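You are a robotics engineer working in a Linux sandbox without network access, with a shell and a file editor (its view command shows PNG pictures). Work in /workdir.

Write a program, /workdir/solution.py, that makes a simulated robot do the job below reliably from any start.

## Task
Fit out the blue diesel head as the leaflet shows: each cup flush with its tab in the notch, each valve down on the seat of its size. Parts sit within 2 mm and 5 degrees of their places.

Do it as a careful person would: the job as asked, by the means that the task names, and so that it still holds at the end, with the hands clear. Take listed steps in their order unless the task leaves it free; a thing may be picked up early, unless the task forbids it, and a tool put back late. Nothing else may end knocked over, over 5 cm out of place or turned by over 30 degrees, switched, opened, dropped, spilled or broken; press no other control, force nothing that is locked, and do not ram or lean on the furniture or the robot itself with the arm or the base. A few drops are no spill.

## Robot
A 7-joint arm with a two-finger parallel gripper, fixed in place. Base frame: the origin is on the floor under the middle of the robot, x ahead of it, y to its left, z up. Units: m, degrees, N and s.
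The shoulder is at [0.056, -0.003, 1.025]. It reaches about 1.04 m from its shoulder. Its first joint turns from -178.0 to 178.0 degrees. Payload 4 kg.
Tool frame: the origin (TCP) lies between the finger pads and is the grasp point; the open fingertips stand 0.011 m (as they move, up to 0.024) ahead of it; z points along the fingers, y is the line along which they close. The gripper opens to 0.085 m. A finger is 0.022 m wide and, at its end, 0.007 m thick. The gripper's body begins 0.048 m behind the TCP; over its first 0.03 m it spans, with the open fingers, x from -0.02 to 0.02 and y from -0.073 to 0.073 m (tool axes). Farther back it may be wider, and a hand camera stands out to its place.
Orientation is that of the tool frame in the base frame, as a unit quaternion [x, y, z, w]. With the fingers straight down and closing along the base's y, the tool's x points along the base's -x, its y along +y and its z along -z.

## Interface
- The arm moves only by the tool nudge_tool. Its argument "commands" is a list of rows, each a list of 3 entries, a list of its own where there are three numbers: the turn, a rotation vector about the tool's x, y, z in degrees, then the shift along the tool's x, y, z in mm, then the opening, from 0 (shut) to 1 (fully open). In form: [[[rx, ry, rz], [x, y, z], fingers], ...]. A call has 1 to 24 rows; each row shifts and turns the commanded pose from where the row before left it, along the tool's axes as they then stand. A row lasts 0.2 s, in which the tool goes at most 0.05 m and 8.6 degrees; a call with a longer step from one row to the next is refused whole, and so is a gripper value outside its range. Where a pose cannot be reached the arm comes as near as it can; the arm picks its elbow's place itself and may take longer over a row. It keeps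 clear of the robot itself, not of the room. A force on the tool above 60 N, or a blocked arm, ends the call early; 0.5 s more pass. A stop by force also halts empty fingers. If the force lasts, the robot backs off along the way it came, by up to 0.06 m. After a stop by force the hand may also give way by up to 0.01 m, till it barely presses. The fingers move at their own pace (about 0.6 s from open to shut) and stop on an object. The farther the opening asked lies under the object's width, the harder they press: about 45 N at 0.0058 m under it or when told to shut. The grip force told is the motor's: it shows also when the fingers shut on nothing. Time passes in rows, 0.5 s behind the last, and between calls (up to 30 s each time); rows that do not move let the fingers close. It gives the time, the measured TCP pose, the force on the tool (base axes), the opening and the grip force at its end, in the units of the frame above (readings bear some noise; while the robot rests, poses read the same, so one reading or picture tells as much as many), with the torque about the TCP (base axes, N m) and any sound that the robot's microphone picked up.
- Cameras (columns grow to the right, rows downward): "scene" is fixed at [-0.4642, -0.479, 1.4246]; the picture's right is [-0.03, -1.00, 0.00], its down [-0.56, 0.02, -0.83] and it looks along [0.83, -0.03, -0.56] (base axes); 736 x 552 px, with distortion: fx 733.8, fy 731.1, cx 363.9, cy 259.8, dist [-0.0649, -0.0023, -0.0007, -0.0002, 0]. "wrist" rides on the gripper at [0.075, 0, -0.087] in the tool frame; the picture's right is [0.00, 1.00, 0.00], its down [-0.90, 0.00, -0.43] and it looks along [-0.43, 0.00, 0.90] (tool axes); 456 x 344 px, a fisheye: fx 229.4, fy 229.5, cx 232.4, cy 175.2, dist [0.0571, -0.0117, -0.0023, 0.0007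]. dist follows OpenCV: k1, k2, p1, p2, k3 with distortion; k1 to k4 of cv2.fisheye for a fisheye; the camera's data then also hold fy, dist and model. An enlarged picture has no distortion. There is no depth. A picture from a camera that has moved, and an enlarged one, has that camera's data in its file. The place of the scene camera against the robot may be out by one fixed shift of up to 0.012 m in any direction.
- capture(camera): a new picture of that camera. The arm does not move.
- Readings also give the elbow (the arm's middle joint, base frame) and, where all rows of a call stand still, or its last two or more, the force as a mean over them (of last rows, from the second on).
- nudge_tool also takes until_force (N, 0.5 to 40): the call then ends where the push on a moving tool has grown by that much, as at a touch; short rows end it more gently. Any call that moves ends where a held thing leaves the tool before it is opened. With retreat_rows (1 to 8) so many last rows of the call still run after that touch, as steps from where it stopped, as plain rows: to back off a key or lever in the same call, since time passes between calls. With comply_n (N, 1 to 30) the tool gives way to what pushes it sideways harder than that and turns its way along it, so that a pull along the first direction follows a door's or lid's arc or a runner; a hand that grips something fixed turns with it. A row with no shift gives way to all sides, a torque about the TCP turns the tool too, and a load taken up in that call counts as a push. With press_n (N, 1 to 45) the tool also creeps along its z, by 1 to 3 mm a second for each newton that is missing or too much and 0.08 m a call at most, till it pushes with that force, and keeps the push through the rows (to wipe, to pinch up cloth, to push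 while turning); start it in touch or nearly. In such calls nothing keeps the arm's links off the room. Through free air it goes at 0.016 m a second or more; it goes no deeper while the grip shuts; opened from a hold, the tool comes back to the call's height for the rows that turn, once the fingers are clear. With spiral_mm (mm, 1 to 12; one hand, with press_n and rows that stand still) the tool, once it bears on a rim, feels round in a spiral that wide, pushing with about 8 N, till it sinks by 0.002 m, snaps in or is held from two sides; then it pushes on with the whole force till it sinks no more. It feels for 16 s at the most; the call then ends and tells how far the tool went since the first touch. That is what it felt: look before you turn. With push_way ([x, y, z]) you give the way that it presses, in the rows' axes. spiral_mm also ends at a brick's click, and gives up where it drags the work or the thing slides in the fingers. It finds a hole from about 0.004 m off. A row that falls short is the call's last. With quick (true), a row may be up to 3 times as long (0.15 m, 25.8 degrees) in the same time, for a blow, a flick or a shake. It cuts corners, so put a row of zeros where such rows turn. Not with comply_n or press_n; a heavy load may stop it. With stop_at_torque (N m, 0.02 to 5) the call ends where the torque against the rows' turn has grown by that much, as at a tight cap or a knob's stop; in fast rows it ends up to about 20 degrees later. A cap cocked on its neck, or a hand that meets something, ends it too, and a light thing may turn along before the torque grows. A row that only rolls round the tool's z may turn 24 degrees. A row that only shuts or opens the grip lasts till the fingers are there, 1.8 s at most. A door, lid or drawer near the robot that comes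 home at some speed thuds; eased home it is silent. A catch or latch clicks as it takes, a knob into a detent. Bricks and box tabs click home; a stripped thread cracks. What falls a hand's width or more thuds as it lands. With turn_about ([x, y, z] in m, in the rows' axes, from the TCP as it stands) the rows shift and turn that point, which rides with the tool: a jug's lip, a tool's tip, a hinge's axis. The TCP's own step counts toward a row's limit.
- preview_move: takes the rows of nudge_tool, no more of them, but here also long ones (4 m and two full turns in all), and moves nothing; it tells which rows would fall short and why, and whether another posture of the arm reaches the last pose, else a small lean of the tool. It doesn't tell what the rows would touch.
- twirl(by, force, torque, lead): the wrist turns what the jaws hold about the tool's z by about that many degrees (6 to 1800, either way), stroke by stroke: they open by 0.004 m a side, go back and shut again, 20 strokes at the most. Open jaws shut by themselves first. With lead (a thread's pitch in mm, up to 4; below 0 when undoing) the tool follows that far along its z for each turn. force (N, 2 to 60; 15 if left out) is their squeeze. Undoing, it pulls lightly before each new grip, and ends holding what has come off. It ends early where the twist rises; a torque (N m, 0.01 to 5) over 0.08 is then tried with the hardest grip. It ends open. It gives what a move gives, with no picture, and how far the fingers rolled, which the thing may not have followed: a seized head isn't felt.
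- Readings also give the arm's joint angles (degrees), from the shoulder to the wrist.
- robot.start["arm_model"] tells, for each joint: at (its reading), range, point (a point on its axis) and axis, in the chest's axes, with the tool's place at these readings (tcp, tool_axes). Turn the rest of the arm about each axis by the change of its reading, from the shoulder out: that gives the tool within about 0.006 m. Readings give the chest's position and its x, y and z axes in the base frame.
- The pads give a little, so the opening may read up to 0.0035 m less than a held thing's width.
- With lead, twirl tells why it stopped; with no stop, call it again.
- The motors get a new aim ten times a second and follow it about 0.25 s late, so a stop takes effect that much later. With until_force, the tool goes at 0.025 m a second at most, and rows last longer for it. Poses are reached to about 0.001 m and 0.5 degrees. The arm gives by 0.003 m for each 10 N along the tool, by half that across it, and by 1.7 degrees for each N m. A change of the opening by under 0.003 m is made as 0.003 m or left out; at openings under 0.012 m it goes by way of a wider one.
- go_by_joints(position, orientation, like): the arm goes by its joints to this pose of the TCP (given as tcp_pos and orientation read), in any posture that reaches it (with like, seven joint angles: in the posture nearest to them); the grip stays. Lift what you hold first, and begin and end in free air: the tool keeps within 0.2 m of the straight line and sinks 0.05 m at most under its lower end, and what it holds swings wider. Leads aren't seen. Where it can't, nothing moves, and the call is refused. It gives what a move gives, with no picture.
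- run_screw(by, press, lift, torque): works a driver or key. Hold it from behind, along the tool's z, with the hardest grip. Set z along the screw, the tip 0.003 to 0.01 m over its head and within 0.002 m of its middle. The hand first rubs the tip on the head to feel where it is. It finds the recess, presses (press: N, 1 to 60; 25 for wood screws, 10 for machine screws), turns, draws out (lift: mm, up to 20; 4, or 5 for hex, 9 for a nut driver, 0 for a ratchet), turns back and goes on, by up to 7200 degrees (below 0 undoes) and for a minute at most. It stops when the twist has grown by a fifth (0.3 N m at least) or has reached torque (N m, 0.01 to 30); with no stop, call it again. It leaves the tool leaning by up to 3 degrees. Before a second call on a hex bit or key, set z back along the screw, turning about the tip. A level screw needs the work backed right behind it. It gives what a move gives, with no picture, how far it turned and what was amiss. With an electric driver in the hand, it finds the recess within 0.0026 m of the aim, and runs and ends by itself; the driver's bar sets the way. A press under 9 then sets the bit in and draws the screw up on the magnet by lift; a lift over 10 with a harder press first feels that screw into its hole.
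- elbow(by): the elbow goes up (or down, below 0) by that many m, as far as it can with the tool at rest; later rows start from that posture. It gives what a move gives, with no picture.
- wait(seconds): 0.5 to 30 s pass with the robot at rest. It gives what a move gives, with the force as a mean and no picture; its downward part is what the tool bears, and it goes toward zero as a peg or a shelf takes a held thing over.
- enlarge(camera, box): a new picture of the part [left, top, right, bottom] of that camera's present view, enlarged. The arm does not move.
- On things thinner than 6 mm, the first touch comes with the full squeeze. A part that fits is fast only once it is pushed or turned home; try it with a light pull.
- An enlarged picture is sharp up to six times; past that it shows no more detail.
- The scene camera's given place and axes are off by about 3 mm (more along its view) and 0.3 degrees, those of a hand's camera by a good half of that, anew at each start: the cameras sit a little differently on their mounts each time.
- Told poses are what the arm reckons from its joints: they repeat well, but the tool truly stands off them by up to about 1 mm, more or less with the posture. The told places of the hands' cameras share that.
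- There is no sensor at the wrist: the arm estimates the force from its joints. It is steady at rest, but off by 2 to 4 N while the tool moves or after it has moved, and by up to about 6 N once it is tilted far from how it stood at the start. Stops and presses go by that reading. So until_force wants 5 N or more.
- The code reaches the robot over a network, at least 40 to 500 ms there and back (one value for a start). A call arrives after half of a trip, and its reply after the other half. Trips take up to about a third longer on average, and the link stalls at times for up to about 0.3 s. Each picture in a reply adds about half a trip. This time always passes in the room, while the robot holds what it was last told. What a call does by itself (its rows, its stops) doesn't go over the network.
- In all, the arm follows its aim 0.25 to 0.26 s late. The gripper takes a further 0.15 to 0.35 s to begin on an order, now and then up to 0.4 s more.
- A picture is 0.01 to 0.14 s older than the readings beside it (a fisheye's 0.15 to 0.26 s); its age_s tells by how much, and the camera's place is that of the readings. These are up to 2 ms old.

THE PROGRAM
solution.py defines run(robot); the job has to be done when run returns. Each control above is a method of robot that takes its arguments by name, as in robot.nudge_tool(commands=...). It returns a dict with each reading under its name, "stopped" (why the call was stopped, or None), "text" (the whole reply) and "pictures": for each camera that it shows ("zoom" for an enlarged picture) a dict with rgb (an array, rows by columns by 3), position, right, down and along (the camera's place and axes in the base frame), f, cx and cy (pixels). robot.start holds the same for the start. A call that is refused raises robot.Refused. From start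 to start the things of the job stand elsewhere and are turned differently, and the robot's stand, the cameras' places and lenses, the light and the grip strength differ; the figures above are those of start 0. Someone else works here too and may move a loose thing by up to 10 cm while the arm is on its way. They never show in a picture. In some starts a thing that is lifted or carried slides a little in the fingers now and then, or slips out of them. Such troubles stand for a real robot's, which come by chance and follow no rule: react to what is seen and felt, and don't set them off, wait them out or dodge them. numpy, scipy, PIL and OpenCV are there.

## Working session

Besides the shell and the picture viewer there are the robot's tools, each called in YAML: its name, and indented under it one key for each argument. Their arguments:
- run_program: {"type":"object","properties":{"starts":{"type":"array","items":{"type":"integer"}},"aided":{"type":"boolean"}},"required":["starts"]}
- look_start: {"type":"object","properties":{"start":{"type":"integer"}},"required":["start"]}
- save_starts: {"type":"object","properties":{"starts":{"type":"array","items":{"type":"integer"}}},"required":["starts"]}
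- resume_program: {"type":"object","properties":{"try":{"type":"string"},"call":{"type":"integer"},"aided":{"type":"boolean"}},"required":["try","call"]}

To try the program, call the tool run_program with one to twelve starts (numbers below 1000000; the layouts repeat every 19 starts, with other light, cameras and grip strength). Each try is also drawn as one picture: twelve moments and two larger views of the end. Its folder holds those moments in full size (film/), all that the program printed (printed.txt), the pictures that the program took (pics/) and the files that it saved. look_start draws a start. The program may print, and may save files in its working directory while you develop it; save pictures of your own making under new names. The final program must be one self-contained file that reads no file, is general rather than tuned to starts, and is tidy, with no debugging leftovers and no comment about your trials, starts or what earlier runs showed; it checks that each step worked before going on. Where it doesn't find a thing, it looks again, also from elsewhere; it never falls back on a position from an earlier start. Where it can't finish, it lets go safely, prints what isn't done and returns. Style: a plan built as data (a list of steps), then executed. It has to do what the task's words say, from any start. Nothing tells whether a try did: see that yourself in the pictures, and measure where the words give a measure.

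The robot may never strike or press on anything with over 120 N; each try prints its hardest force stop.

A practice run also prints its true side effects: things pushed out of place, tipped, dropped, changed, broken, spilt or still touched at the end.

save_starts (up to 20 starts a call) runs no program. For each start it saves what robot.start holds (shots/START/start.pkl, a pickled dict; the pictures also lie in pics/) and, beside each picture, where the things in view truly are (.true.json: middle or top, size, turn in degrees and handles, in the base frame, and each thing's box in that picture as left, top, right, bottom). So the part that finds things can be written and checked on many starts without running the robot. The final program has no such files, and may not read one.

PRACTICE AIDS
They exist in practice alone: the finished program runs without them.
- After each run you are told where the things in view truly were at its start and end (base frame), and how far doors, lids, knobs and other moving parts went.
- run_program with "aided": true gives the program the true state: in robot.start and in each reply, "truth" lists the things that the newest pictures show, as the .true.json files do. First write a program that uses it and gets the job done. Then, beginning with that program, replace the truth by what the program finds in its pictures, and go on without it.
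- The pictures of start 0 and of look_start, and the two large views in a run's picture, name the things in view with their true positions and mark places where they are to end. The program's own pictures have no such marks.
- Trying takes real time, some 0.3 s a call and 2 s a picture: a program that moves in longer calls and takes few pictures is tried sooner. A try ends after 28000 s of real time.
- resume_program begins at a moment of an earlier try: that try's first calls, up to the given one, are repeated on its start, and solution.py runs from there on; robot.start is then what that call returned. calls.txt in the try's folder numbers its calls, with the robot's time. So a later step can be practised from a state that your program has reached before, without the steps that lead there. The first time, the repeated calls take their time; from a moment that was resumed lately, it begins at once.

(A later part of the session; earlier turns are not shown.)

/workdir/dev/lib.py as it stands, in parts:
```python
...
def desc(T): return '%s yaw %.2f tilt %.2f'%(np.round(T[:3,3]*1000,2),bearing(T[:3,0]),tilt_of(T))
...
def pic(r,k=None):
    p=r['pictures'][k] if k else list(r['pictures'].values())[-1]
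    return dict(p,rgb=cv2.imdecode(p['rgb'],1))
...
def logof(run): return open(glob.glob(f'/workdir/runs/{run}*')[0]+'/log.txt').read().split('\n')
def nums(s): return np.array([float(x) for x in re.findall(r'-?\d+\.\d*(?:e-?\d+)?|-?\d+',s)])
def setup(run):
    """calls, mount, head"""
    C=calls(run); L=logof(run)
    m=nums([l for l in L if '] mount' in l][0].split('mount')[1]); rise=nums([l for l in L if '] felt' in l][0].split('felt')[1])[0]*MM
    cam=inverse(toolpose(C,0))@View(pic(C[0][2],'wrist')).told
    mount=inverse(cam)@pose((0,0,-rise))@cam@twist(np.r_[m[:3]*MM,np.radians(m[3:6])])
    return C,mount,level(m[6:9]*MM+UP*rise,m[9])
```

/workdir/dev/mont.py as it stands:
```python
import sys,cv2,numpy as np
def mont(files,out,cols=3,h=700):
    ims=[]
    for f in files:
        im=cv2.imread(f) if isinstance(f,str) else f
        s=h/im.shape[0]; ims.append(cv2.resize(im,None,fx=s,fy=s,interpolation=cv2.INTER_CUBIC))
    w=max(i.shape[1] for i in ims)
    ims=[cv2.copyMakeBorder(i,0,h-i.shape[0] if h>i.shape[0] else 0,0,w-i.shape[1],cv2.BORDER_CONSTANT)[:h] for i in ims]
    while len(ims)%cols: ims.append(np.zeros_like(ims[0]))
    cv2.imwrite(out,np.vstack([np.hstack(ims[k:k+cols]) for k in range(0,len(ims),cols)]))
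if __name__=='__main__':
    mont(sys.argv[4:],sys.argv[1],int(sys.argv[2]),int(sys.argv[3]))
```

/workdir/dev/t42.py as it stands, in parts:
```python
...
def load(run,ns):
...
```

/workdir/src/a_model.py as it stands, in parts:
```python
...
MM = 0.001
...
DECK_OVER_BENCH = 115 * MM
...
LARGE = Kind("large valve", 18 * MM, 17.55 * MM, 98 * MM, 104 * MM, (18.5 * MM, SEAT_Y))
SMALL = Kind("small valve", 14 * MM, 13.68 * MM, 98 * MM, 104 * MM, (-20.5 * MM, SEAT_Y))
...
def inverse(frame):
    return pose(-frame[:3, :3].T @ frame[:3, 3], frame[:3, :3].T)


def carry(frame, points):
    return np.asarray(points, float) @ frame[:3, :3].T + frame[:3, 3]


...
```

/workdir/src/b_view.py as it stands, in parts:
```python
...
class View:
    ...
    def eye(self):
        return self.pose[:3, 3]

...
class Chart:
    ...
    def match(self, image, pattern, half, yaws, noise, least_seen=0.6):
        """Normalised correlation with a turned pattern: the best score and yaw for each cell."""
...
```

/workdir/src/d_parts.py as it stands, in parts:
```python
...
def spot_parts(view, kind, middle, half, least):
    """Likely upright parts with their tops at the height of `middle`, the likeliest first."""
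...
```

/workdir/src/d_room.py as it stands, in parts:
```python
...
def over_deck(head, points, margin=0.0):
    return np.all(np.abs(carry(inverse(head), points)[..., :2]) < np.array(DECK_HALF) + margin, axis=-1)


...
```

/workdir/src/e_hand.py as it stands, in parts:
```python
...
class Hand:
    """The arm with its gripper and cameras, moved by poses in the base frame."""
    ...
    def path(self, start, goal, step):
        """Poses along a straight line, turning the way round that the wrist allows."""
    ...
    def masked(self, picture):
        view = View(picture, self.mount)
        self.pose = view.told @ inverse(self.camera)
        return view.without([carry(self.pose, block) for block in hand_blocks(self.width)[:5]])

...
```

```bash
cd /workdir; cat src/f_job.py
```

```text
# ---------------------------------------------------------------- the job

# Points of the head's frame to look down on: first the usual ones, then others.
SURVEYS = (((0.12, 0.13), (-0.04, 0.15), (-0.2, 0.1)),
           ((0.2, 0.03), (0.06, 0.2), (-0.12, 0.2), (-0.28, 0.02), (-0.02, 0.05)))
FLUSH, ALIGNED = 1.2 * MM, 3.0


class Job:
    def __init__(self, robot):
        self.robot = robot
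        self.hand = Hand(robot)
        self.head = None
        self.room = None
        self.free = {kind: list(range(len(CYLINDERS))) for kind in KINDS}
        self.held = None    # the pose, in the tool frame, of the part that the hand carries
        self.misled = []    # points at which a part was sighted but not found
        self.left = []      # the pose in which the hand last left a part on the bench
        self.failed = []    # tool poses in which taking a part did not work

    @property
    def deck(self):
        return self.head[2, 3]

    def place_of(self, kind, cylinder, head):
        return head @ level((CYLINDERS[cylinder] + kind.place[0], kind.place[1], 0), 90)

    def travel(self, goal, carried=None):
        self.hand.travel(goal, self.deck + 60 * MM + (carried.length - 20 * MM if carried else 0))

    # ------------------------------------------------ the head

    def sight_head(self):
        """Rough poses of the head with their scores: from the scene camera, then from the hand."""
        hand, height = self.hand, BENCH_HEIGHT + DECK_OVER_BENCH
        scene = View(self.robot.start["pictures"]["scene"])
        middle = scene.eye + scene.pose[:3, 2] * (height - scene.eye[2]) / scene.pose[2, 2]
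        yield spot_head(scene, middle, 0.6, np.arange(0, 360, 4))
        for aside in (0, -35, 35, -70, 70):
            point = np.r_[hand.shoulder[:2], height] + 0.6 * heading(hand.outward(middle) + aside)
            hand.travel(hand.lookout(point, height + 0.25), height + 0.25)
            yield spot_head(hand.glance(), point, 0.4, np.arange(0, 360, 4))
            yield spot_head(View(self.robot.capture(camera="scene")["pictures"]["scene"]),
                            middle, 0.6, np.arange(0, 360, 4))

    def find_head(self):
        hand = self.hand
        for rough, score in self.sight_head():
            log("rough head", desc(rough), score)
            if score > 0.5:
                self.head = rough
                self.travel(hand.lookout(rough[:3, 3], self.deck + 0.08, -140))
                view = hand.glance()
                rough, _ = spot_head(view, rough[:3, 3], 0.2, bearing(rough[:3, 0]) + span(-6, 6, 2))
                self.head, share = fit_outline([(view, deck_outline())], rough, (3, 3, 5, 0.3, 0.3, 2), 4 * MM)
                log("head", desc(self.head), share)
                if share > 0.6:
                    return
        raise Trouble("the head was not found")

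    def calibrate(self):
        """Find how the hand camera sits on its mount, from views of the deck with the hand turned."""
        hand, seen = self.hand, []
        for swing, lean in ((-150, 25), (-100, 0), (-30, 0), (-80, 20), (-150, 5)):
            self.travel(hand.lookout(self.head[:3, 3], self.deck + 0.07, swing, lean))
            view = hand.study(carry(self.head, corners((-0.09, -0.055, 0), (0.09, 0.055, 0))))
            head, share = fit_outline([(view, deck_outline())], self.head, (4, 4, 4, 1, 1, 1), 6 * MM)
            log("cal", desc(head), share)
            if share > 0.6:
                seen.append((view.told, inverse(view.pose) @ head))
        if len(seen) < 3:
            raise Trouble("the deck could not be measured")
        rough = self.head
        spread = np.repeat((0.4, 0.06), 3) * MM_AND_DEGREES
        play = np.repeat((1.5, 0.2), 3) * MM_AND_DEGREES

        def misses(state):
            mount, head = twist(state[:6]), rough @ twist(state[6:])
            return np.concatenate([state[:6] / play] + [
                untwist(inverse(head) @ told @ mount @ relative) / spread for told, relative in seen])

        result = least_squares(misses, np.zeros(12), x_scale=1e-3, loss="soft_l1", f_scale=2)
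        hand.mount, self.head = twist(result.x[:6]), rough @ twist(result.x[6:])
        log("mount", result.x[:3] / MM, np.degrees(result.x[3:6]), desc(self.head), np.round(result.fun[6:], 1))

    def feel_deck(self):
        """Touch the deck with the fingertips: the pictures leave its height least sure."""
        hand = self.hand
        spot = carry(self.head, (CYLINDERS[2] / 2, POCKET_Y - 3 * MM, FINGERTIP + 8 * MM))
        hand.set_jaws(0)
        for _ in range(3):
            self.travel(stance(spot, hand.outward(spot) - 150))
            touched = not hand.shift(-UP * 14 * MM, 0.7 * MM, until_force=5)
            rise = hand.pose[2, 3] - FINGERTIP - self.deck
            log("felt", rise / MM, hand.reply["force"], touched)
            hand.shift(UP * 20 * MM, 10 * MM)
            if touched and abs(rise) < 3 * MM:
                self.head = lifted(self.head, rise)
                hand.mount = inverse(hand.camera) @ pose((0, 0, -rise)) @ hand.camera @ hand.mount
                return
        raise Trouble("the deck was not felt where it was seen")

    def look_at_cylinder(self, cylinder, hidden=()):
        """The head's pose in a picture of one cylinder, so that the arm's own errors drop out."""
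        view = self.hand.study(carry(self.head, corners((-0.06, -0.052, 0), (0.06, 0.06, 0))
                                     + (CYLINDERS[cylinder], 0, 0)))
        head, share = fit_outline([(view.without(hidden), deck_outline())], self.head,
                                  (1.5, 1.5, 0.3, 0.1, 0.1, 0.2), 2.5 * MM)
        log("head here", (head[:3, 3] - self.head[:3, 3]) / MM, desc(head), share)
        return head if share > 0.5 else self.head

    # ------------------------------------------------ finding a part

    def survey(self, points):
        views = []
        for x, y in points:
            self.travel(self.hand.lookout(carry(self.head, (x, y, -0.08)), self.deck + 0.1))
            views.append(self.hand.glance())
        self.room = Room(self.head, views, [kind for kind in KINDS if self.free[kind]])

    def examine(self, kind, guess):
        """The pose of a part that may lie in any way, from three sides; None if it is not there."""
        hand, middle, views = self.hand, middle_of(kind, guess), []
        floor, hidden = (self.deck, []) if middle[2] > self.deck - 10 * MM else (self.room.bench, [self.room.casting])
        for lean, slant in ((0, (-0.1, 0.5)), (20, (0.55, 0)), (0, (-0.1, -0.5))):
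            self.travel(hand.lookout(middle, self.deck + 0.08, lean=lean, slant=slant))
            self.room.views.append(hand.glance())
            views.append(hand.study(hull_of(kind, guess, 18 * MM)).without(hidden))
        if kind is CUP:
            part, score = fit_fallen_cup(views, middle, floor)
        else:
            guesses = [level(middle, yaw) @ pose(-middle) @ guess for yaw in span(-6, 6, 2)]
            part, score = fit_body(kind, views, guesses, dict(x=(-8, 8, 2), y=(-8, 8, 2), z=(-2, 8, 2)))
        log("examined", kind.name, desc(part), "middle", middle_of(kind, part) / MM, "x", part[:3, 0], score, truth(hand, part))
        if score < (0.58 if kind is CUP else 0.4):
            self.misled.append(middle)
            return None
        return part

    def believable(self, kind, guess, forgiven=0):
        return sum(np.linalg.norm(middle_of(kind, guess) - point) < 15 * MM for point in self.misled) <= forgiven

    def fallen(self, kind):
        """Rough poses of parts that may have fallen, the likeliest first."""
        if kind is CUP:
            seated = [self.place_of(CUP, c, self.head) for c in range(len(CYLINDERS)) if c not in self.free[CUP]]
            guesses = [pose(middle) @ centred(CUP) for middle in self.room.spot_fallen_cups(seated)]
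        else:
            guesses = self.room.spot_fallen_valves(kind)
        return self.left + [guess for guess in guesses if self.believable(kind, guess)][:4]

    def plan(self, kind, part):
        places = {c: self.place_of(kind, c, self.head) for c in self.free[kind]}
        return plan_move(self.hand, Space(self.room, kind, part), kind, part, places, self.failed)

    def moves(self, kind):
        """Moves for the parts in view: first for one that lies on the deck, last for others that have fallen."""
        wanted = len(self.free[kind])
        upright = [part for part in self.room.upright[kind] if self.believable(kind, part, 1)][:wanted]
        fallen = self.fallen(kind) if len(upright) < wanted else []
        urgent = int(bool(fallen) and over_deck(self.head, middle_of(kind, fallen[0])))

        def examined(guesses):
            parts = (self.examine(kind, guess) for guess in guesses if self.believable(kind, guess))
            return (self.plan(kind, part) for part in parts if part is not None)

        yield from examined(fallen[:urgent])
        yield from sorted((self.plan(kind, part) for part in upright), key=lambda move: move.cost)
        yield from examined(fallen[urgent:])

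    def choose_move(self, kind):
        """Look round, if need be from elsewhere too, and choose what to do next."""
        for points in SURVEYS:
            self.survey(points)
            for move in self.moves(kind):
                if np.isfinite(move.cost):
                    return move
            self.misled.clear()
        raise Missing(f"no {kind.name} was found that the hand can take")

    def measure(self, kind, guess):
        """The exact pose of a part that is near the guess and lies as the guess does, or None."""
        if tilt_of(guess) > 6:
            view = self.hand.study(hull_of(kind, guess, 14 * MM))
            part, score = locate(view, body_outline(kind, guess, view.eye), guess,
                                 dict(x=(-4, 4, 0.5), y=(-4, 4, 0.5)), pose(guess[:3, 3]))
            log("measure fallen", kind.name, (part[:3, 3] - guess[:3, 3]) / MM, score)
            return part if score > 0.45 else None
        view = self.hand.study(carry(guess, arc(0, 0, 0, 32 * MM, 8)[:, :3]))
        ranges = dict(x=(-2, 2, 0.4), y=(-2, 2, 0.4), **(dict(rz=(-9, 9, 3)) if kind is CUP else {}))
        for rough, _ in spot_parts(view, kind, guess[:3, 3], 12 * MM, 0.7 if kind is CUP else 0.4)[:2]:
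            part, score = locate(view, top_outline(kind, rough, view.eye), rough, ranges)
            log("measure", kind.name, desc(part), _, score, (part[:3, 3] - guess[:3, 3]) / MM, truth(self.hand, part))
            if score > (0.8 if kind is CUP else 0.55) and np.linalg.norm(part[:3, 3] - guess[:3, 3]) < 20 * MM:
                return level(part[:3, 3], bearing((part if kind is CUP else guess)[:3, 0]))
        return None

    # ------------------------------------------------ taking it

    def approach(self, kind, move):
        """Hover over the part and look at it again; gives the move as it now has to be made.

        A cup that does not show well from there is examined from other sides instead.
        """
        examined = False
        for _ in range(3):
            goal = move.part @ move.grip.tool
            self.hand.opening = move.grip.opening / FULL_OPENING
            self.travel(lifted(goal, 35 * MM))
            part = self.measure(kind, move.part)
            if part is not None and np.all(np.less(gap_between(part, move.part), (5 * MM, 10))):
                return replace(move, part=part)
            if part is None and examined:
                return move
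            if part is None and kind is CUP:
                part, examined = self.examine(kind, move.part), True
            if part is None:
                self.misled.append(middle_of(kind, move.part))
                self.failed.append(goal)
                break
            move = self.plan(kind, part)
            if not np.isfinite(move.cost):
                break
        raise Trouble("it is not where it was seen")

    def pick(self, kind, move):
        """Grip the part and lift it clear."""
        hand, goal = self.hand, move.part @ move.grip.tool
        self.failed.append(goal)
        hand.move(lifted(goal, 20 * MM))
        if not hand.move(goal, 3 * MM, until_force=7):
            log("! touched", (hand.pose[2, 3] - goal[2, 3]) / MM, hand.reply["force"])
            if hand.pose[2, 3] > goal[2, 3] + 3 * MM:
                raise Trouble("the fingers met something beside it")
            goal = lifted(goal, hand.pose[2, 3] - goal[2, 3] + 1 * MM)
        hand.settle(goal, inverse(move.grip.tool)[:3, 3], 0.7 * MM)
        hand.set_jaws(0)
        if abs(hand.width - move.grip.width + 1 * MM) > (3 if move.grip.final else 8) * MM or hand.width < 3 * MM:
            raise Trouble("it is not between the fingers")
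        held = inverse(hand.pose) @ move.part
        if move.cylinder is not None:
            ahead = dict(x=(-3, 3, 0.3)) if tilt_of(move.part) < 45 else dict(z=(-5, 5, 0.3))
            turns = dict(rz=(-6, 6, 2)) if kind is CUP else {}
            with suppress(Trouble):    # the deck may hide it here; it is measured again over its place
                held = self.top_in_hand(kind, held, y=(-3, 3, 0.3), **ahead, **turns)
        log("gripped", hand.width, hand.reply["force"], held[:3, 3] / MM, (hand.pose @ held)[:3, 3] / MM, truth(hand))
        if not hand.shift(UP * (20 * MM if kind is CUP else 45 * MM), 6 * MM):
            raise Trouble("it did not come up with the fingers")
        self.held = held
        self.failed.pop()

    def top_in_hand(self, kind, held, **ranges):
        """The held part's pose in the tool frame, from its top; the ranges go along the hand's heading."""
        hand = self.hand
        around = hull_of(kind, hand.pose @ held, 9 * MM)
        view = hand.study(around if kind is CUP else np.vstack([around[:12], around[:12] - UP * 14 * MM]))
        view.free = view.whole
        frame = hand.pose @ held
        square = frame @ turn("z", yaw_of(inverse(held)))
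        outline = top_outline(kind, frame, view.eye)
        if kind is CUP:
            outline = np.vstack([outline, foot_outline(kind, frame, view.eye)])
        outline = outline[np.abs(carry(inverse(square) @ frame, outline[:, :3])[:, 1]) < kind.radius - 1.5 * MM]
        found, score = locate(view, outline, frame, ranges, square)
        log("top in hand", untwist(inverse(square) @ found @ inverse(frame) @ square) / MM_AND_DEGREES, score)
        if kind is CUP and "z" in ranges:
            ranges = dict(x=(-3, 3, 0.5), y=(0, 0, 0.3), z=(-3, 3, 0.5), rx=(0, 0, 0.5), ry=(-5, 5, 1), rz=(0, 0, 1))
            found, score = locate(view, outline, found, ranges, found @ inverse(frame) @ square)
            log("free in hand", untwist(inverse(square) @ found @ inverse(frame) @ square) / MM_AND_DEGREES, score)
        if score < 0.4:
            raise Trouble("it is not seen between the fingers")
        return inverse(hand.pose) @ found

    def tip_in_hand(self, kind, held):
        """The held valve's pose in the tool frame, from where its tip shows against the deck."""
        hand = self.hand
        view = hand.study(hull_of(kind, hand.pose @ held, 14 * MM)[12:])
        frame = hand.pose @ held
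        found, score = locate(view, foot_outline(kind, frame, view.eye), frame,
                              dict(rx=(-6, 6, 0.17), ry=(-6, 6, 0.17)))
        log("tip", np.degrees(untwist(inverse(frame) @ found)[3:]), score)
        if score < 0.6:
            raise Trouble("its stem is not seen")
        return inverse(hand.pose) @ found

    def release(self, width):
        self.hand.set_jaws(width + 1 * MM)
        self.hand.set_jaws(width + 10 * MM)
        self.held = None
        self.hand.shift(UP * 40 * MM, 10 * MM)

    def set_down(self, kind, rest):
        """Leave the held part on the bench in that pose."""
        hand = self.hand
        self.travel(lifted(rest @ inverse(self.held), 16 * MM), kind)
        hand.shift(-UP * 21 * MM, 1.2 * MM, until_force=7)
        log("set down", desc(hand.pose @ self.held), "for", desc(rest), hand.reply["force"], hand.width, truth(hand))
        self.release(hand.width + 2 * MM)
        self.left = [rest]
        log("left", truth(hand, rest))

    def put_aside(self, kind):
        """Leave the held part on a free spot, as flat as the grip allows."""
        hand = self.hand
        hand.shift(UP * max(self.deck + 40 * MM + kind.length - hand.pose[2, 3], 0), 10 * MM)
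        space = Space(self.room, kind, hand.pose @ self.held)
        grip = Grip(inverse(self.held), hand.width, 0)
        for slope in (0, 8, 25):
            rests = [lifted(rest @ turn("y", slope), 4 * MM + kind.length * heading(slope)[1])
                     for rest in resting_poses(hand, space, kind)]
            costs = efforts(hand, space, rests, [grip]) if rests else np.inf
            if np.isfinite(np.min(costs)):
                self.set_down(kind, rests[np.argmin(costs)])
                return

    def let_go(self, kind):
        """Empty the hand safely and draw it back."""
        hand = self.hand
        for _ in range(4):
            if self.held is None or hand.width < 3 * MM:
                self.held = None
                hand.set_jaws(max(hand.opening * FULL_OPENING, hand.width + 10 * MM))
                hand.shift(UP * 20 * MM, 10 * MM)
                return
            with suppress(Trouble):
                self.put_aside(kind)
        raise Missing(f"there is no room to put the {kind.name} down, so the hand keeps it")

    # ------------------------------------------------ setting it in

    def tool_for(self, kind, place):
        """The tool pose that brings the held part to that place; a valve may be turned any way."""
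        if kind is not CUP:
            upright = level(place[:3, 3], 0) @ inverse(self.held)
            place = level(place[:3, 3], self.hand.outward(place[:3, 3]) - 148 - yaw_of(upright))
        return place @ inverse(self.held)

    def line_up(self, kind, cylinder):
        """Measure the part in the fingers, where it may have slid; gives its place as seen from over it."""
        hand, place = self.hand, self.place_of(kind, cylinder, self.head)
        if kind is CUP:
            self.travel(lifted(self.tool_for(kind, place), kind.length + 14 * MM), kind)
            self.held = self.top_in_hand(kind, self.held, y=(-3, 3, 0.3), z=(-11, 4, 0.3), rz=(-2, 2, 2))
        else:
            plain = self.head @ level((CYLINDERS[cylinder] + np.sign(kind.place[0]) * 36 * MM, 28 * MM, 0), 90)
            self.travel(lifted(self.tool_for(kind, plain), kind.length + 28 * MM), kind)
            self.held = self.top_in_hand(kind, self.held, y=(-3, 3, 0.3), z=(-23, 4, 0.3))
            hand.move(lifted(self.tool_for(kind, plain), kind.length + 14 * MM), 10 * MM)
            self.held = self.tip_in_hand(kind, self.held)
            hand.move(lifted(self.tool_for(kind, place), kind.length + 8 * MM), 10 * MM)
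        log("in hand", self.held[:3, 3] / MM, desc(hand.pose @ self.held), truth(hand))
        return self.place_of(kind, cylinder, self.look_at_cylinder(cylinder, [hull_of(kind, hand.pose @ self.held, 2 * MM)]))

    def enter(self, kind, place):
        """Lower the part's foot into its bore; tells whether it went in."""
        hand, home = self.hand, self.tool_for(kind, place)
        mouth, aim, enough = (0.0, 6 * MM, 3.5 * MM) if kind is CUP else (-GUIDE_DEPTH, 9 * MM, 6 * MM)
        foot = carry(self.held, -UP * kind.length)

        def depth():
            return place[2, 3] + mouth - carry(hand.pose, foot)[2]

        hand.move(lifted(home, kind.length + mouth + 3 * MM), 8 * MM)
        hand.settle(lifted(home, kind.length + mouth + 2 * MM), foot, 0.4 * MM)
        hand.shift(-UP * (aim - depth()), 0.7 * MM, until_force=6)
        log("first", depth() > enough, depth() / MM, hand.reply["force"], (carry(hand.pose, foot) - place[:3, 3]) / MM, truth(hand))
        if depth() < enough and kind is CUP:
            hand.rest(4, press_n=8, spiral_mm=3, push_way=[float(v) for v in -hand.pose[2, :3]])
            log("spiral", depth() / MM, hand.reply["force"], (carry(hand.pose, foot) - place[:3, 3]) / MM, hand.reply["stopped"])
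            hand.spin(foot, wrap(yaw_of(home) - yaw_of(hand.pose)))
        if hand.width < 3 * MM:
            raise Trouble("it has slipped out of the fingers")
        return depth() > enough

    def insert(self, kind, cylinder):
        hand = self.hand
        for _ in range(4):
            if self.enter(kind, self.line_up(kind, cylinder)):
                lowest = carry(hand.pose, np.vstack(hand_blocks(hand.width)))[:, 2].min()
                if lowest > self.deck + 2 * MM:
                    hand.shift(UP * (self.deck + 1 * MM - lowest), 3 * MM, until_force=8)
                log("down", (lowest - self.deck) / MM, (carry(hand.pose, self.held[:3, 3])[2] - self.deck) / MM, hand.reply["force"], truth(hand))
                self.release(2 * kind.radius)
                return
            hand.shift(UP * (30 * MM), 6 * MM)
        raise Trouble("it does not go in")

    def check(self, kind, cylinder):
        """How high the part stands over its place and how far it is turned; None if it is not there."""
        hand = self.hand
        self.travel(hand.lookout(carry(self.head, (CYLINDERS[cylinder], 0, 0)), self.deck + 0.06, lean=20, slant=(0.7, 0)))
        place = self.place_of(kind, cylinder, self.look_at_cylinder(cylinder))
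        view = hand.study(hull_of(kind, place, 10 * MM)[:12])
        outline = top_outline(kind, place, view.eye) if kind is CUP else arc(0, 0, 0, kind.face, 80)
        frame, score = locate(view, outline, place, dict(
            x=(0, 0, 0.1), y=(0, 0, 0.1), z=(-1, 16, 0.3), **(dict(rz=(-30, 30, 2)) if kind is CUP else {})))
        off = untwist(inverse(place) @ frame)
        inner = edge_scores(view, slot_outline(), [frame], 0.3 * MM)[0] if kind is CUP else edge_scores(
            view, arc(0, 0, -4 * MM, kind.radius - 4 * MM, 40, 1), place @ trial_moves(dict(z=(-2, 2, 0.4))), 0.5 * MM).max()
        log("check", kind.name, cylinder, off[:3] / MM, np.degrees(off[5]), score, inner, truth(hand, place))
        there = inner > 0.5 if kind is CUP else score > inner + 0.15
        return (off[2], np.degrees(off[5])) if there else None

    def touch(self, kind, cylinder, height, width, angle):
        """Bring the fingertips, that far apart, down on a place till they touch; leaves room to turn by that angle."""
        hand, spot = self.hand, self.place_of(kind, cylinder, self.head)[:3, 3]
        hand.opening = width / FULL_OPENING
        over = stance(spot + UP * (FINGERTIP + height + 4 * MM), hand.outward(spot) - 143 - angle / 2)
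        self.travel(over)
        hand.settle(over, UP * FINGERTIP, 0.5 * MM)
        hand.shift(-UP * (height + 8 * MM), 1 * MM, until_force=6)

    def press(self, kind, cylinder, height, angle):
        """Press on the part with the shut fingertips and turn them by that angle."""
        hand, still = self.hand, np.zeros(3)
        self.touch(kind, cylinder, height, 0.0, angle)
        log("press", hand.reply["force"], (hand.pose[2, 3] - FINGERTIP - self.deck) / MM, truth(hand), yaw_of(hand.pose))
        hand.send([((0, 0, -angle / 6), still)] * 6 + [(still, still)] * 2, press_n=8)
        log("turned", angle, hand.reply["force"], truth(hand), yaw_of(hand.pose))

    def turn_by_rim(self, cylinder, height, angle):
        """Take a cup whose tab lies on the deck by its rim, and turn it by that angle."""
        hand = self.hand
        self.touch(CUP, cylinder, height, 2 * CUP.radius + 8 * MM, angle)
        log("rim", hand.reply["force"], (hand.pose[2, 3] - FINGERTIP - self.deck) / MM, truth(hand), yaw_of(hand.pose))
        hand.set_jaws(2 * CUP.radius - 2 * MM)
        log("rim held", hand.width, hand.reply["force"], (hand.pose[2, 3] - FINGERTIP - self.deck) / MM, truth(hand), yaw_of(hand.pose))
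        hand.spin(UP * FINGERTIP, angle)
        log("rim turned", angle, hand.width, hand.reply["force"], truth(hand), yaw_of(hand.pose))
        self.release(2 * CUP.radius)

    def seat(self, kind, cylinder):
        """Check a place, and press and turn its part till it sits right; tells whether a part is there."""
        slip, before = 3.5, None
        for tries in range(12):
            found = self.check(kind, cylinder)
            if found is None:
                return False
            height, angle = found
            if height < FLUSH and abs(angle) < min(ALIGNED + 0.2 * tries, 4.5):
                return True
            if kind is CUP and height > FLUSH and abs(angle) > 5.5 and tries % 3 < 2:
                self.turn_by_rim(cylinder, height, -angle)
                continue
            if before is not None:
                slip = slip + 2 if angle * before > 0 else slip / 2
            before = angle
            self.press(kind, cylinder, height, -angle - slip * np.sign(angle))
        raise Trouble(f"the {kind.name} of cylinder {cylinder + 1} does not sit right")

    # ------------------------------------------------ steps of the plan

    def fit(self, kind):
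        """Bring one more part of this kind to a free place in the head."""
        self.misled, self.left, self.failed = [], [], []
        for _ in range(16):
            cylinder = None
            try:
                move = self.approach(kind, self.choose_move(kind))
                self.pick(kind, move)
                cylinder = move.cylinder
                if cylinder is None:
                    self.set_down(kind, move.rest)
                else:
                    self.insert(kind, cylinder)
            except (Trouble, self.robot.Refused) as trouble:
                log("TROUBLE", trouble)
                print(f"{kind.name}: {trouble}; trying again")
                self.let_go(kind)
            if cylinder is not None and self.seat(kind, cylinder):
                self.free[kind].remove(cylinder)
                return
        raise Trouble(f"the {kind.name} could not be fitted")

    def inspect(self):
        wrong = [f"the {kind.name} of cylinder {cylinder + 1}" for cylinder in range(len(CYLINDERS))
                 for kind in KINDS if not self.seat(kind, cylinder)]
        if wrong:
            raise Trouble("missing: " + ", ".join(wrong))

    def withdraw(self):
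        self.hand.move(self.hand.drawn_in(lifted(self.hand.pose, 0.08)))


PLAN = [
    ("find the head", Job.find_head, ()),
    ("calibrate the hand camera", Job.calibrate, ()),
    ("feel the height of the deck", Job.feel_deck, ()),
    *[(f"fit {kind.name} {number}", Job.fit, (kind,)) for kind in KINDS for number in (1, 2, 3)],
    ("check all nine places", Job.inspect, ()),
]


def run(robot):
    job = Job(robot)
    for index, (name, action, arguments) in enumerate(PLAN):
        try:
            action(job, *arguments)
        except (Trouble, Missing, robot.Refused) as trouble:
            print(f"Stopped at '{name}': {trouble}.")
            print("Not done: " + "; ".join(step[0] for step in PLAN[index:]) + ".")
            break
    else:
        print("All cups and valves are fitted.")
    job.withdraw()
```

```bash
cd /workdir; cat dev/t42.py dev/lib.py dev/pm.py; cd dev; python3 pm.py 3 420 026_start6:416,418,420,422,424,426,428,430
```

```text
from lib import *
def load(run,ns):
    C,mount,head=setup(run)
    class R: start=dict(C[0][2],pictures={k:pic(C[0][2],k) for k in ('scene','wrist')})
    hand=Hand(R); hand.mount=mount
    views=[]
    for n in ns:
        hand.width=[c[2]['width'] for c in C[:n] if 'width' in c[2]][-1]
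        views.append(hand.masked(pic(C[n][2])))
    return C,hand,head,views
def mapimg(room,sp,pts=None,k=3):
    h=np.clip((sp.ceilings[0]-room.bench)*2000,0,255)
    im=np.dstack([room.bare*120,h,np.clip(sp.open*2500,0,255)]).astype(np.uint8)
    im=cv2.resize(im,None,fx=k,fy=k,interpolation=cv2.INTER_NEAREST)
    if pts is not None:
        r,c=room.cells(pts)
        for p,rr,cc in zip(pts,r,c):
            n=sum(p[2]<ce[rr,cc]+1*MM for ce in sp.ceilings)
            cv2.circle(im,(int(cc*k+1),int(rr*k+1)),2 if n else 1,(0,0,255) if n else (255,255,255),-1)
    return im[::-1]
if __name__=='__main__':
    C,hand,head,views=load(sys.argv[1],map(int,sys.argv[2:]))
    room=Room(head,views)
    part=room.upright[CUP][-1]
    sp=Space(room,CUP,part)
    G=[g for g in GRIPS[CUP] if g.final]
    t=efforts(hand,sp,[part],G)[0]; p=efforts(hand,sp,[lifted(head@level((CYLINDERS[c],POCKET_Y,0),90),14*MM) for c in range(3)],G)
    for g,a,b in zip(G,t,p.T):
        T=part@g.tool
        if np.isfinite(a) or np.isfinite(b).any(): print('yaw %.0f lean %.0f swing %.0f'%(yaw_of(T),lean_of(T)*np.sign(g.tool[2,0]),hand.swing(T)),round(a,1),np.round(b,1))
    cv2.imwrite('/workdir/pics/a.jpg',mapimg(room,sp))
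import glob, pickle, json, sys, time
sys.path.insert(0,'/workdir/dev')
from mont import mont
_src=''.join(open(f).read() for f in sorted(glob.glob('/workdir/src/[a-y]_*.py')))
exec(compile(_src,'src','exec'),globals())
def log(*a): print(*[('%.3f' % x if isinstance(x, (float, np.floating)) else x) for x in a])
def truth(*a): return ''
np.set_printoptions(precision=4,suppress=True,linewidth=160)
def draw(view,items,k=2):
    im=cv2.resize(np.clip(255*(view.rgb/255)**0.8,0,255).astype(np.uint8),None,fx=k,fy=k,interpolation=cv2.INTER_CUBIC)
    m=cv2.resize(view.free,None,fx=k,fy=k,interpolation=cv2.INTER_NEAREST)
    cs,_=cv2.findContours(1-m,cv2.RETR_LIST,cv2.CHAIN_APPROX_SIMPLE); cv2.drawContours(im,cs,-1,(0,255,255),1)
    for pts,col in items:
        for u,v in (view.project(pts)+0.5)*k-0.5:
            if abs(u)<1e4 and abs(v)<1e4: cv2.circle(im,(int(u*16),int(v*16)),16,col,-1,cv2.LINE_AA,4)
    return im[:,:,::-1].copy()
def desc(T): return '%s yaw %.2f tilt %.2f'%(np.round(T[:3,3]*1000,2),bearing(T[:3,0]),tilt_of(T))
def calls(run):
    d=glob.glob(f'/workdir/runs/{run}*')[0]; out=[]
    with open(d+'/calls.pkl','rb') as f:
        while True:
            try: n,name,kw,r=pickle.load(f)
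            except Exception: break
            out.append((name,kw,r))
    return out
def pic(r,k=None):
    p=r['pictures'][k] if k else list(r['pictures'].values())[-1]
    return dict(p,rgb=cv2.imdecode(p['rgb'],1))
def toolpose(C,n):
    while 'tcp_pos' not in C[n][2]: n-=1
    r=C[n][2]; return pose(r['tcp_pos'],Rotation.from_quat(r['orientation']).as_matrix())
import re
def campose(C,n):
    cam=inverse(toolpose(C,0))@View(pic(C[0][2],'wrist')).told
    p=list(C[n][2]['pictures'].values())[-1]
    u,_,vt=np.linalg.svd(np.array([p[k] for k in ('right','down','along')],float).T)
    return pose(p['position'],u@vt)@inverse(cam)
def logof(run): return open(glob.glob(f'/workdir/runs/{run}*')[0]+'/log.txt').read().split('\n')
def nums(s): return np.array([float(x) for x in re.findall(r'-?\d+\.\d*(?:e-?\d+)?|-?\d+',s)])
def setup(run):
    """calls, mount, head"""
    C=calls(run); L=logof(run)
    m=nums([l for l in L if '] mount' in l][0].split('mount')[1]); rise=nums([l for l in L if '] felt' in l][0].split('felt')[1])[0]*MM
    cam=inverse(toolpose(C,0))@View(pic(C[0][2],'wrist')).told
    mount=inverse(cam)@pose((0,0,-rise))@cam@twist(np.r_[m[:3]*MM,np.radians(m[3:6])])
    return C,mount,level(m[6:9]*MM+UP*rise,m[9])
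from lib import *
ims=[]
for a in sys.argv[3:]:
    run,ns=a.split(':'); C=calls(run)
    for n in ns.split(','):
        im=np.clip(255*(pic(C[int(n)][2])['rgb']/255.)**0.8,0,255).astype(np.uint8)[:,:,::-1].copy(); cv2.putText(im,run[-2:]+':'+n,(5,25),0,0.9,(0,255,0),2); ims.append(im)
mont(ims,'/workdir/pics/a.jpg',int(sys.argv[1]),int(sys.argv[2]))
```

View /workdir/pics/a.jpg

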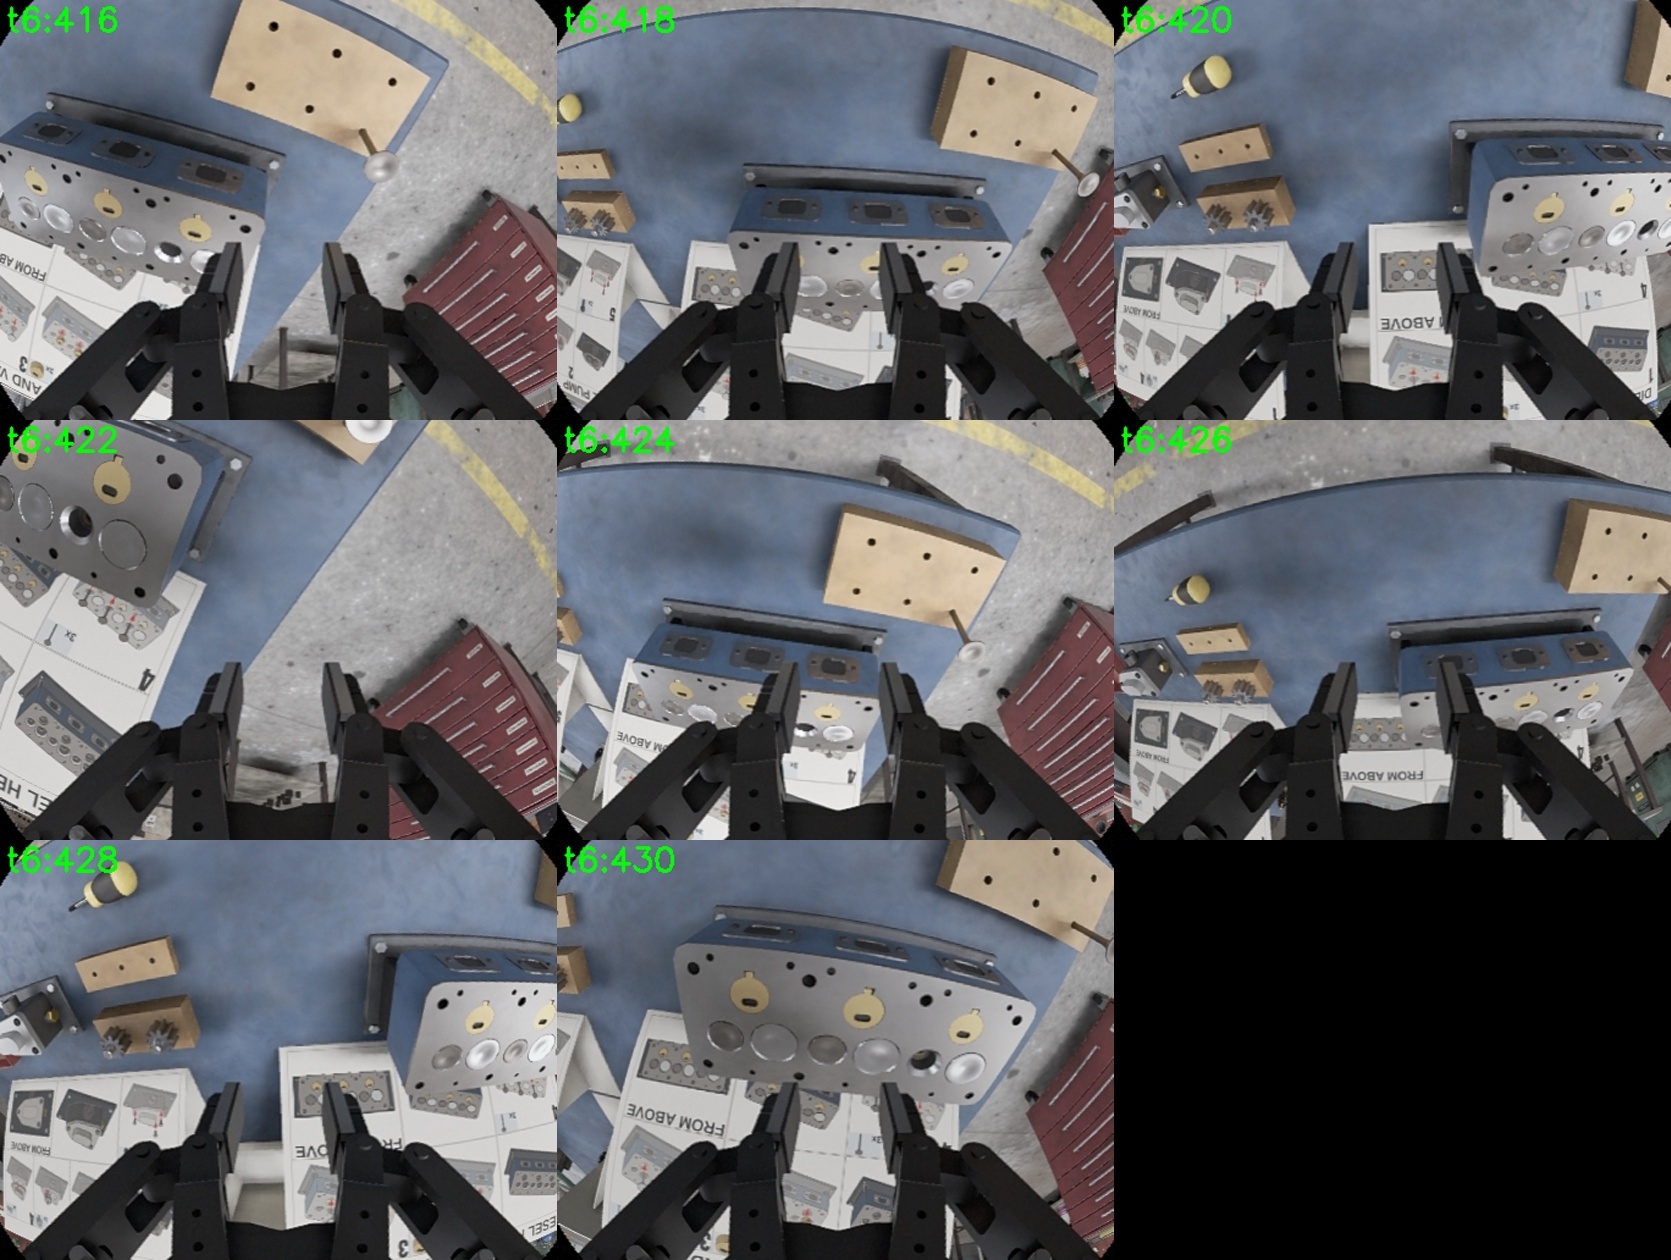

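```bash
cd /workdir/dev; ls ../runs | tail -50 | tr '\n' ' '; ls ../runs/026_start6; cat > t59.py <<'E'
from t42 import *
import builtins
C,hand,head,views=load('026_start6',[416,418,420,422,424,426,428,430])
print(desc(head), carry(inverse(head),(0.375,-0.389,0.844)))
for v in views:
    for kind in (SMALL,LARGE):
        s=spot_parts(v,kind,np.r_[v.eye[:2],head[2,3]-DECK_OVER_BENCH+kind.stands],0.22,0.4)
        print(kind.name,carry(inverse(head),v.eye).round(2),[((carry(inverse(head),f[:3,3])[:2]*1000).round().astype(int).tolist(),round(float(x),2)) for f,x in s if not over_deck(head,f[:3,3],0.01) and carry(inverse(head),f[:3,3])[1]>-0.1])
E
python3 t59.py; ls ../shots | head -30 | tr '\n' ' '; ls ../shots/0 ../shots/0/pics
```

```text
015_start21 015_start22 015_start23 015_start24 015_start25 015_start26 016_start0 016_start1 017_start2 017_start3 018_start4 018_start5 019_start4 019_start5 020_start2 020_start3 020_start5 021_start27 021_start28 021_start29 021_start30 021_start31 021_start32 021_start33 021_start34 021_start35 021_start36 022_start37 022_start38 022_start39 022_start40 022_start41 022_start42 022_start43 022_start44 022_start45 022_start48 022_start50 022_start69 023_start27 023_start28 023_start30 024_start28 024_start30 025_start27 025_start30 026_start6 026_start7 026_start8 026_start9 calls.pkl
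calls.txt
film
film.png
log.txt
pics
printed.txt
solution.py
[ 324.8  -621.25  854.9 ] yaw 45.01 tilt 0.00 [ 0.1997  0.1287 -0.0109]
small valve [0.1  0.2  0.16] [([200, 127], 0.6)]
large valve [0.1  0.2  0.16] []
small valve [-0.04  0.22  0.17] [([200, 128], 0.61), ([-252, 118], 0.49), ([202, 155], 0.48)]
large valve [-0.04  0.22  0.17] [([-255, 119], 0.43), ([-68, 82], 0.42), ([-13, 82], 0.42)]
small valve [-0.19  0.17  0.17] [([-305, 100], 0.46), ([-369, 101], 0.43), ([-321, 160], 0.42), ([-21, 145], 0.42)]
large valve [-0.19  0.17  0.17] []
small valve [0.16 0.1  0.17] [([200, 127], 0.45), ([149, -40], 0.42)]
large valve [0.16 0.1  0.17] [([72, -87], 0.41)]
small valve [0.05 0.27 0.17] [([200, 127], 0.51), ([78, 89], 0.48), ([275, 197], 0.41), ([7, 82], 0.4)]
large valve [0.05 0.27 0.17] [([82, 87], 0.51)]
small valve [-0.11  0.27  0.16] [([-276, 135], 0.52)]
large valve [-0.11  0.27  0.16] [([-279, 138], 0.46)]
small valve [-0.23  0.15  0.17] [([-331, 149], 0.56), ([-381, 91], 0.43), ([-318, 90], 0.43), ([-158, -47], 0.42)]
large valve [-0.23  0.15  0.17] [([-335, 147], 0.43)]
small valve [-0.03  0.12  0.16] [([-246, 84], 0.45), ([-123, -84], 0.44)]
large valve [-0.03  0.12  0.16] [([-158, -20], 0.41)]
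0 1 10 11 12 13 14 15 16 17 18 2 3 4 5 6 7 8 9 ../shots/0:
pics
start.pkl

../shots/0/pics:
000_scene.json
000_scene.png
000_scene.true.json
000_wrist.json
000_wrist.png
000_wrist.true.json
```

```bash
cd /workdir/dev; nproc; cat > t60.py <<'E'
from lib import *
from multiprocessing import Pool
import os
def work(d):
    run=os.path.basename(d)
    C,mount,head=setup(run); L=logof(run)
    class R: start=dict(C[0][2],pictures={k:pic(C[0][2],k) for k in ('scene','wrist')})
    hand=Hand(R); hand.mount=mount
    meas=[]
    for l in L:
        m=re.match(r'\[(\d+) \d+s\] measure (large|small) valve \[(.*?)\]',l)
        if m: meas.append((int(m[1]),m[2],nums(m[3])*MM))
    caps=[n for n,c in enumerate(C) if c[0]=='capture']
    ends=sorted({int(re.match(r'\[(\d+)',l)[1]) for l in L if 'upright' in l})
    out=[]
    for e in ends:
        ns=[n for n in caps if n<=e][-3:]
        views=[]
        for n in ns:
            hand.width=[c[2]['width'] for c in C[:n] if 'width' in c[2]][-1]
            views.append(hand.masked(pic(C[n][2])))
        for kind in (LARGE,SMALL):
            true=[]
            for n,k,p in meas:
                if n>e and k==kind.name[:5] and all(np.linalg.norm(p-q)>0.01 for q in true): true.append(p)
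            if not true: continue
            pk=[(i,f[:3,3],float(x)) for i,v in enumerate(views) for f,x in spot_parts(v,kind,np.r_[v.eye[:2],head[2,3]-DECK_OVER_BENCH+kind.stands],0.22,0.33) if not over_deck(head,f[:3,3],0.01) and carry(inverse(head),f[:3,3])[1]>-0.1]
            other=[p for n,k,p in meas if n>e and k!=kind.name[:5]]
            out.append((run,e,kind.name,true,other,pk,head))
    return out
if __name__=='__main__':
    ds=sorted(glob.glob('/workdir/runs/02[126]_*'))
    with Pool(4) as p: res=sum(p.map(work,ds),[])
    pickle.dump(res,open('/tmp/valve_peaks.pkl','wb')); print(len(res))
E
time python3 t60.py
```

```text
2
475
real	1m20.229s
user	2m22.791s
sys	0m11.995s
```

```bash
cd /workdir/dev; cat > t61.py <<'E'
from lib import *
res=pickle.load(open('/tmp/valve_peaks.pkl','rb'))
T=[];F=[]
for run,e,kind,true,other,pk,head in res:
    cl=[]
    for i,p,s in sorted(pk,key=lambda t:-t[2]):
        for c in cl:
            if np.linalg.norm(c[0]-p)<0.004: c[1].append(s); break
        else: cl.append([p,[s]])
    hit=set()
    for p,ss in cl:
        d=[np.linalg.norm(p-q) for q in true]
        tot=sum(max(s-0.35,0) for s in ss)
        rec=(round(tot,2),np.round(ss,2).tolist(),run,e,kind,(carry(inverse(head),p)[:2]*1000).round().astype(int).tolist(), 'onother' if any(np.linalg.norm(p-q)<0.012 for q in other) else '')
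        if min(d)<0.004 and int(np.argmin(d)) not in hit: T.append(rec); hit.add(int(np.argmin(d)))
        elif min(d)>0.024: F.append(rec)
    if len(hit)<len(true): print('missed',run,e,kind)
print(len(T),len(F))
for r in sorted(T)[:14]: print('T',r)
for r in sorted(T,key=lambda r:max(r[1]))[:8]: print('Tmax',r)
for r in sorted(F)[::-1][:14]: print('F',r)
for r in sorted(F,key=lambda r:-max(r[1]))[:8]: print('Fmax',r)
E
python3 t61.py
```

```text
missed 021_start33 262 small valve
missed 021_start33 364 small valve
missed 022_start44 289 small valve
missed 026_start8 181 large valve
missed 026_start9 183 large valve
1246 8171
T (0, [0.33], '021_start27', 330, 'small valve', [196, 120], '')
T (0.03, [0.38], '026_start8', 181, 'small valve', [196, 120], '')
T (0.08, [0.43], '021_start35', 291, 'small valve', [202, 105], '')
T (0.1, [0.45], '021_start33', 252, 'small valve', [212, 110], '')
T (0.13, [0.48], '021_start33', 86, 'small valve', [214, 107], '')
T (0.13, [0.48], '021_start33', 186, 'small valve', [214, 108], '')
T (0.13, [0.48], '021_start33', 240, 'small valve', [214, 108], '')
T (0.13, [0.48], '021_start33', 323, 'small valve', [213, 107], '')
T (0.13, [0.48], '021_start34', 266, 'small valve', [195, 98], '')
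T (0.15, [0.5], '021_start33', 56, 'small valve', [214, 107], '')
T (0.15, [0.5], '021_start33', 294, 'small valve', [213, 107], '')
T (0.16, [0.51], '021_start33', 115, 'small valve', [213, 107], '')
T (0.16, [0.51], '021_start33', 147, 'small valve', [213, 108], '')
T (0.17, [0.52], '021_start33', 22, 'small valve', [213, 108], '')
Tmax (0, [0.33], '021_start27', 330, 'small valve', [196, 120], '')
Tmax (0.03, [0.38], '026_start8', 181, 'small valve', [196, 120], '')
Tmax (0.08, [0.43], '021_start35', 291, 'small valve', [202, 105], '')
Tmax (0.1, [0.45], '021_start33', 252, 'small valve', [212, 110], '')
Tmax (0.18, [0.46, 0.41], '026_start9', 183, 'small valve', [117, 179], '')
Tmax (0.13, [0.48], '021_start33', 86, 'small valve', [214, 107], '')
Tmax (0.13, [0.48], '021_start33', 186, 'small valve', [214, 108], '')
Tmax (0.13, [0.48], '021_start33', 240, 'small valve', [214, 108], '')
F (0.51, [0.62, 0.59], '026_start6', 109, 'small valve', [200, 127], '')
F (0.51, [0.62, 0.59], '026_start6', 83, 'small valve', [200, 127], '')
F (0.5, [0.64, 0.56], '026_start6', 143, 'small valve', [200, 127], '')
F (0.5, [0.6, 0.6], '026_start6', 312, 'small valve', [200, 127], '')
F (0.49, [0.6, 0.59], '026_start6', 346, 'small valve', [200, 127], '')
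F (0.47, [0.6, 0.57], '026_start6', 24, 'small valve', [200, 127], '')
F (0.46, [0.61, 0.55], '026_start6', 269, 'small valve', [200, 127], '')
F (0.45, [0.58, 0.57], '026_start6', 51, 'small valve', [200, 127], '')
F (0.43, [0.58, 0.55], '026_start6', 236, 'small valve', [200, 127], '')
F (0.43, [0.58, 0.54], '026_start6', 171, 'small valve', [200, 127], '')
F (0.42, [0.57, 0.56], '026_start6', 205, 'small valve', [200, 127], '')
F (0.37, [0.59, 0.49], '021_start34', 48, 'small valve', [-53, 139], '')
F (0.37, [0.58, 0.49], '021_start35', 126, 'small valve', [89, 158], 'onother')
F (0.36, [0.54, 0.52], '022_start37', 69, 'small valve', [175, 159], 'onother')
Fmax (0.34, [0.69], '022_start40', 96, 'small valve', [-133, 114], '')
Fmax (0.33, [0.68], '022_start40', 67, 'small valve', [-133, 115], '')
Fmax (0.32, [0.67], '022_start40', 41, 'small valve', [-132, 114], '')
Fmax (0.3, [0.65], '021_start36', 110, 'small valve', [93, 164], 'onother')
Fmax (0.5, [0.64, 0.56], '026_start6', 143, 'small valve', [200, 127], '')
Fmax (0.28, [0.63], '021_start33', 252, 'small valve', [100, 163], 'onother')
Fmax (0.28, [0.63], '022_start40', 186, 'small valve', [102, 165], 'onother')
Fmax (0.28, [0.63], '026_start6', 83, 'small valve', [89, 187], 'onother')
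```

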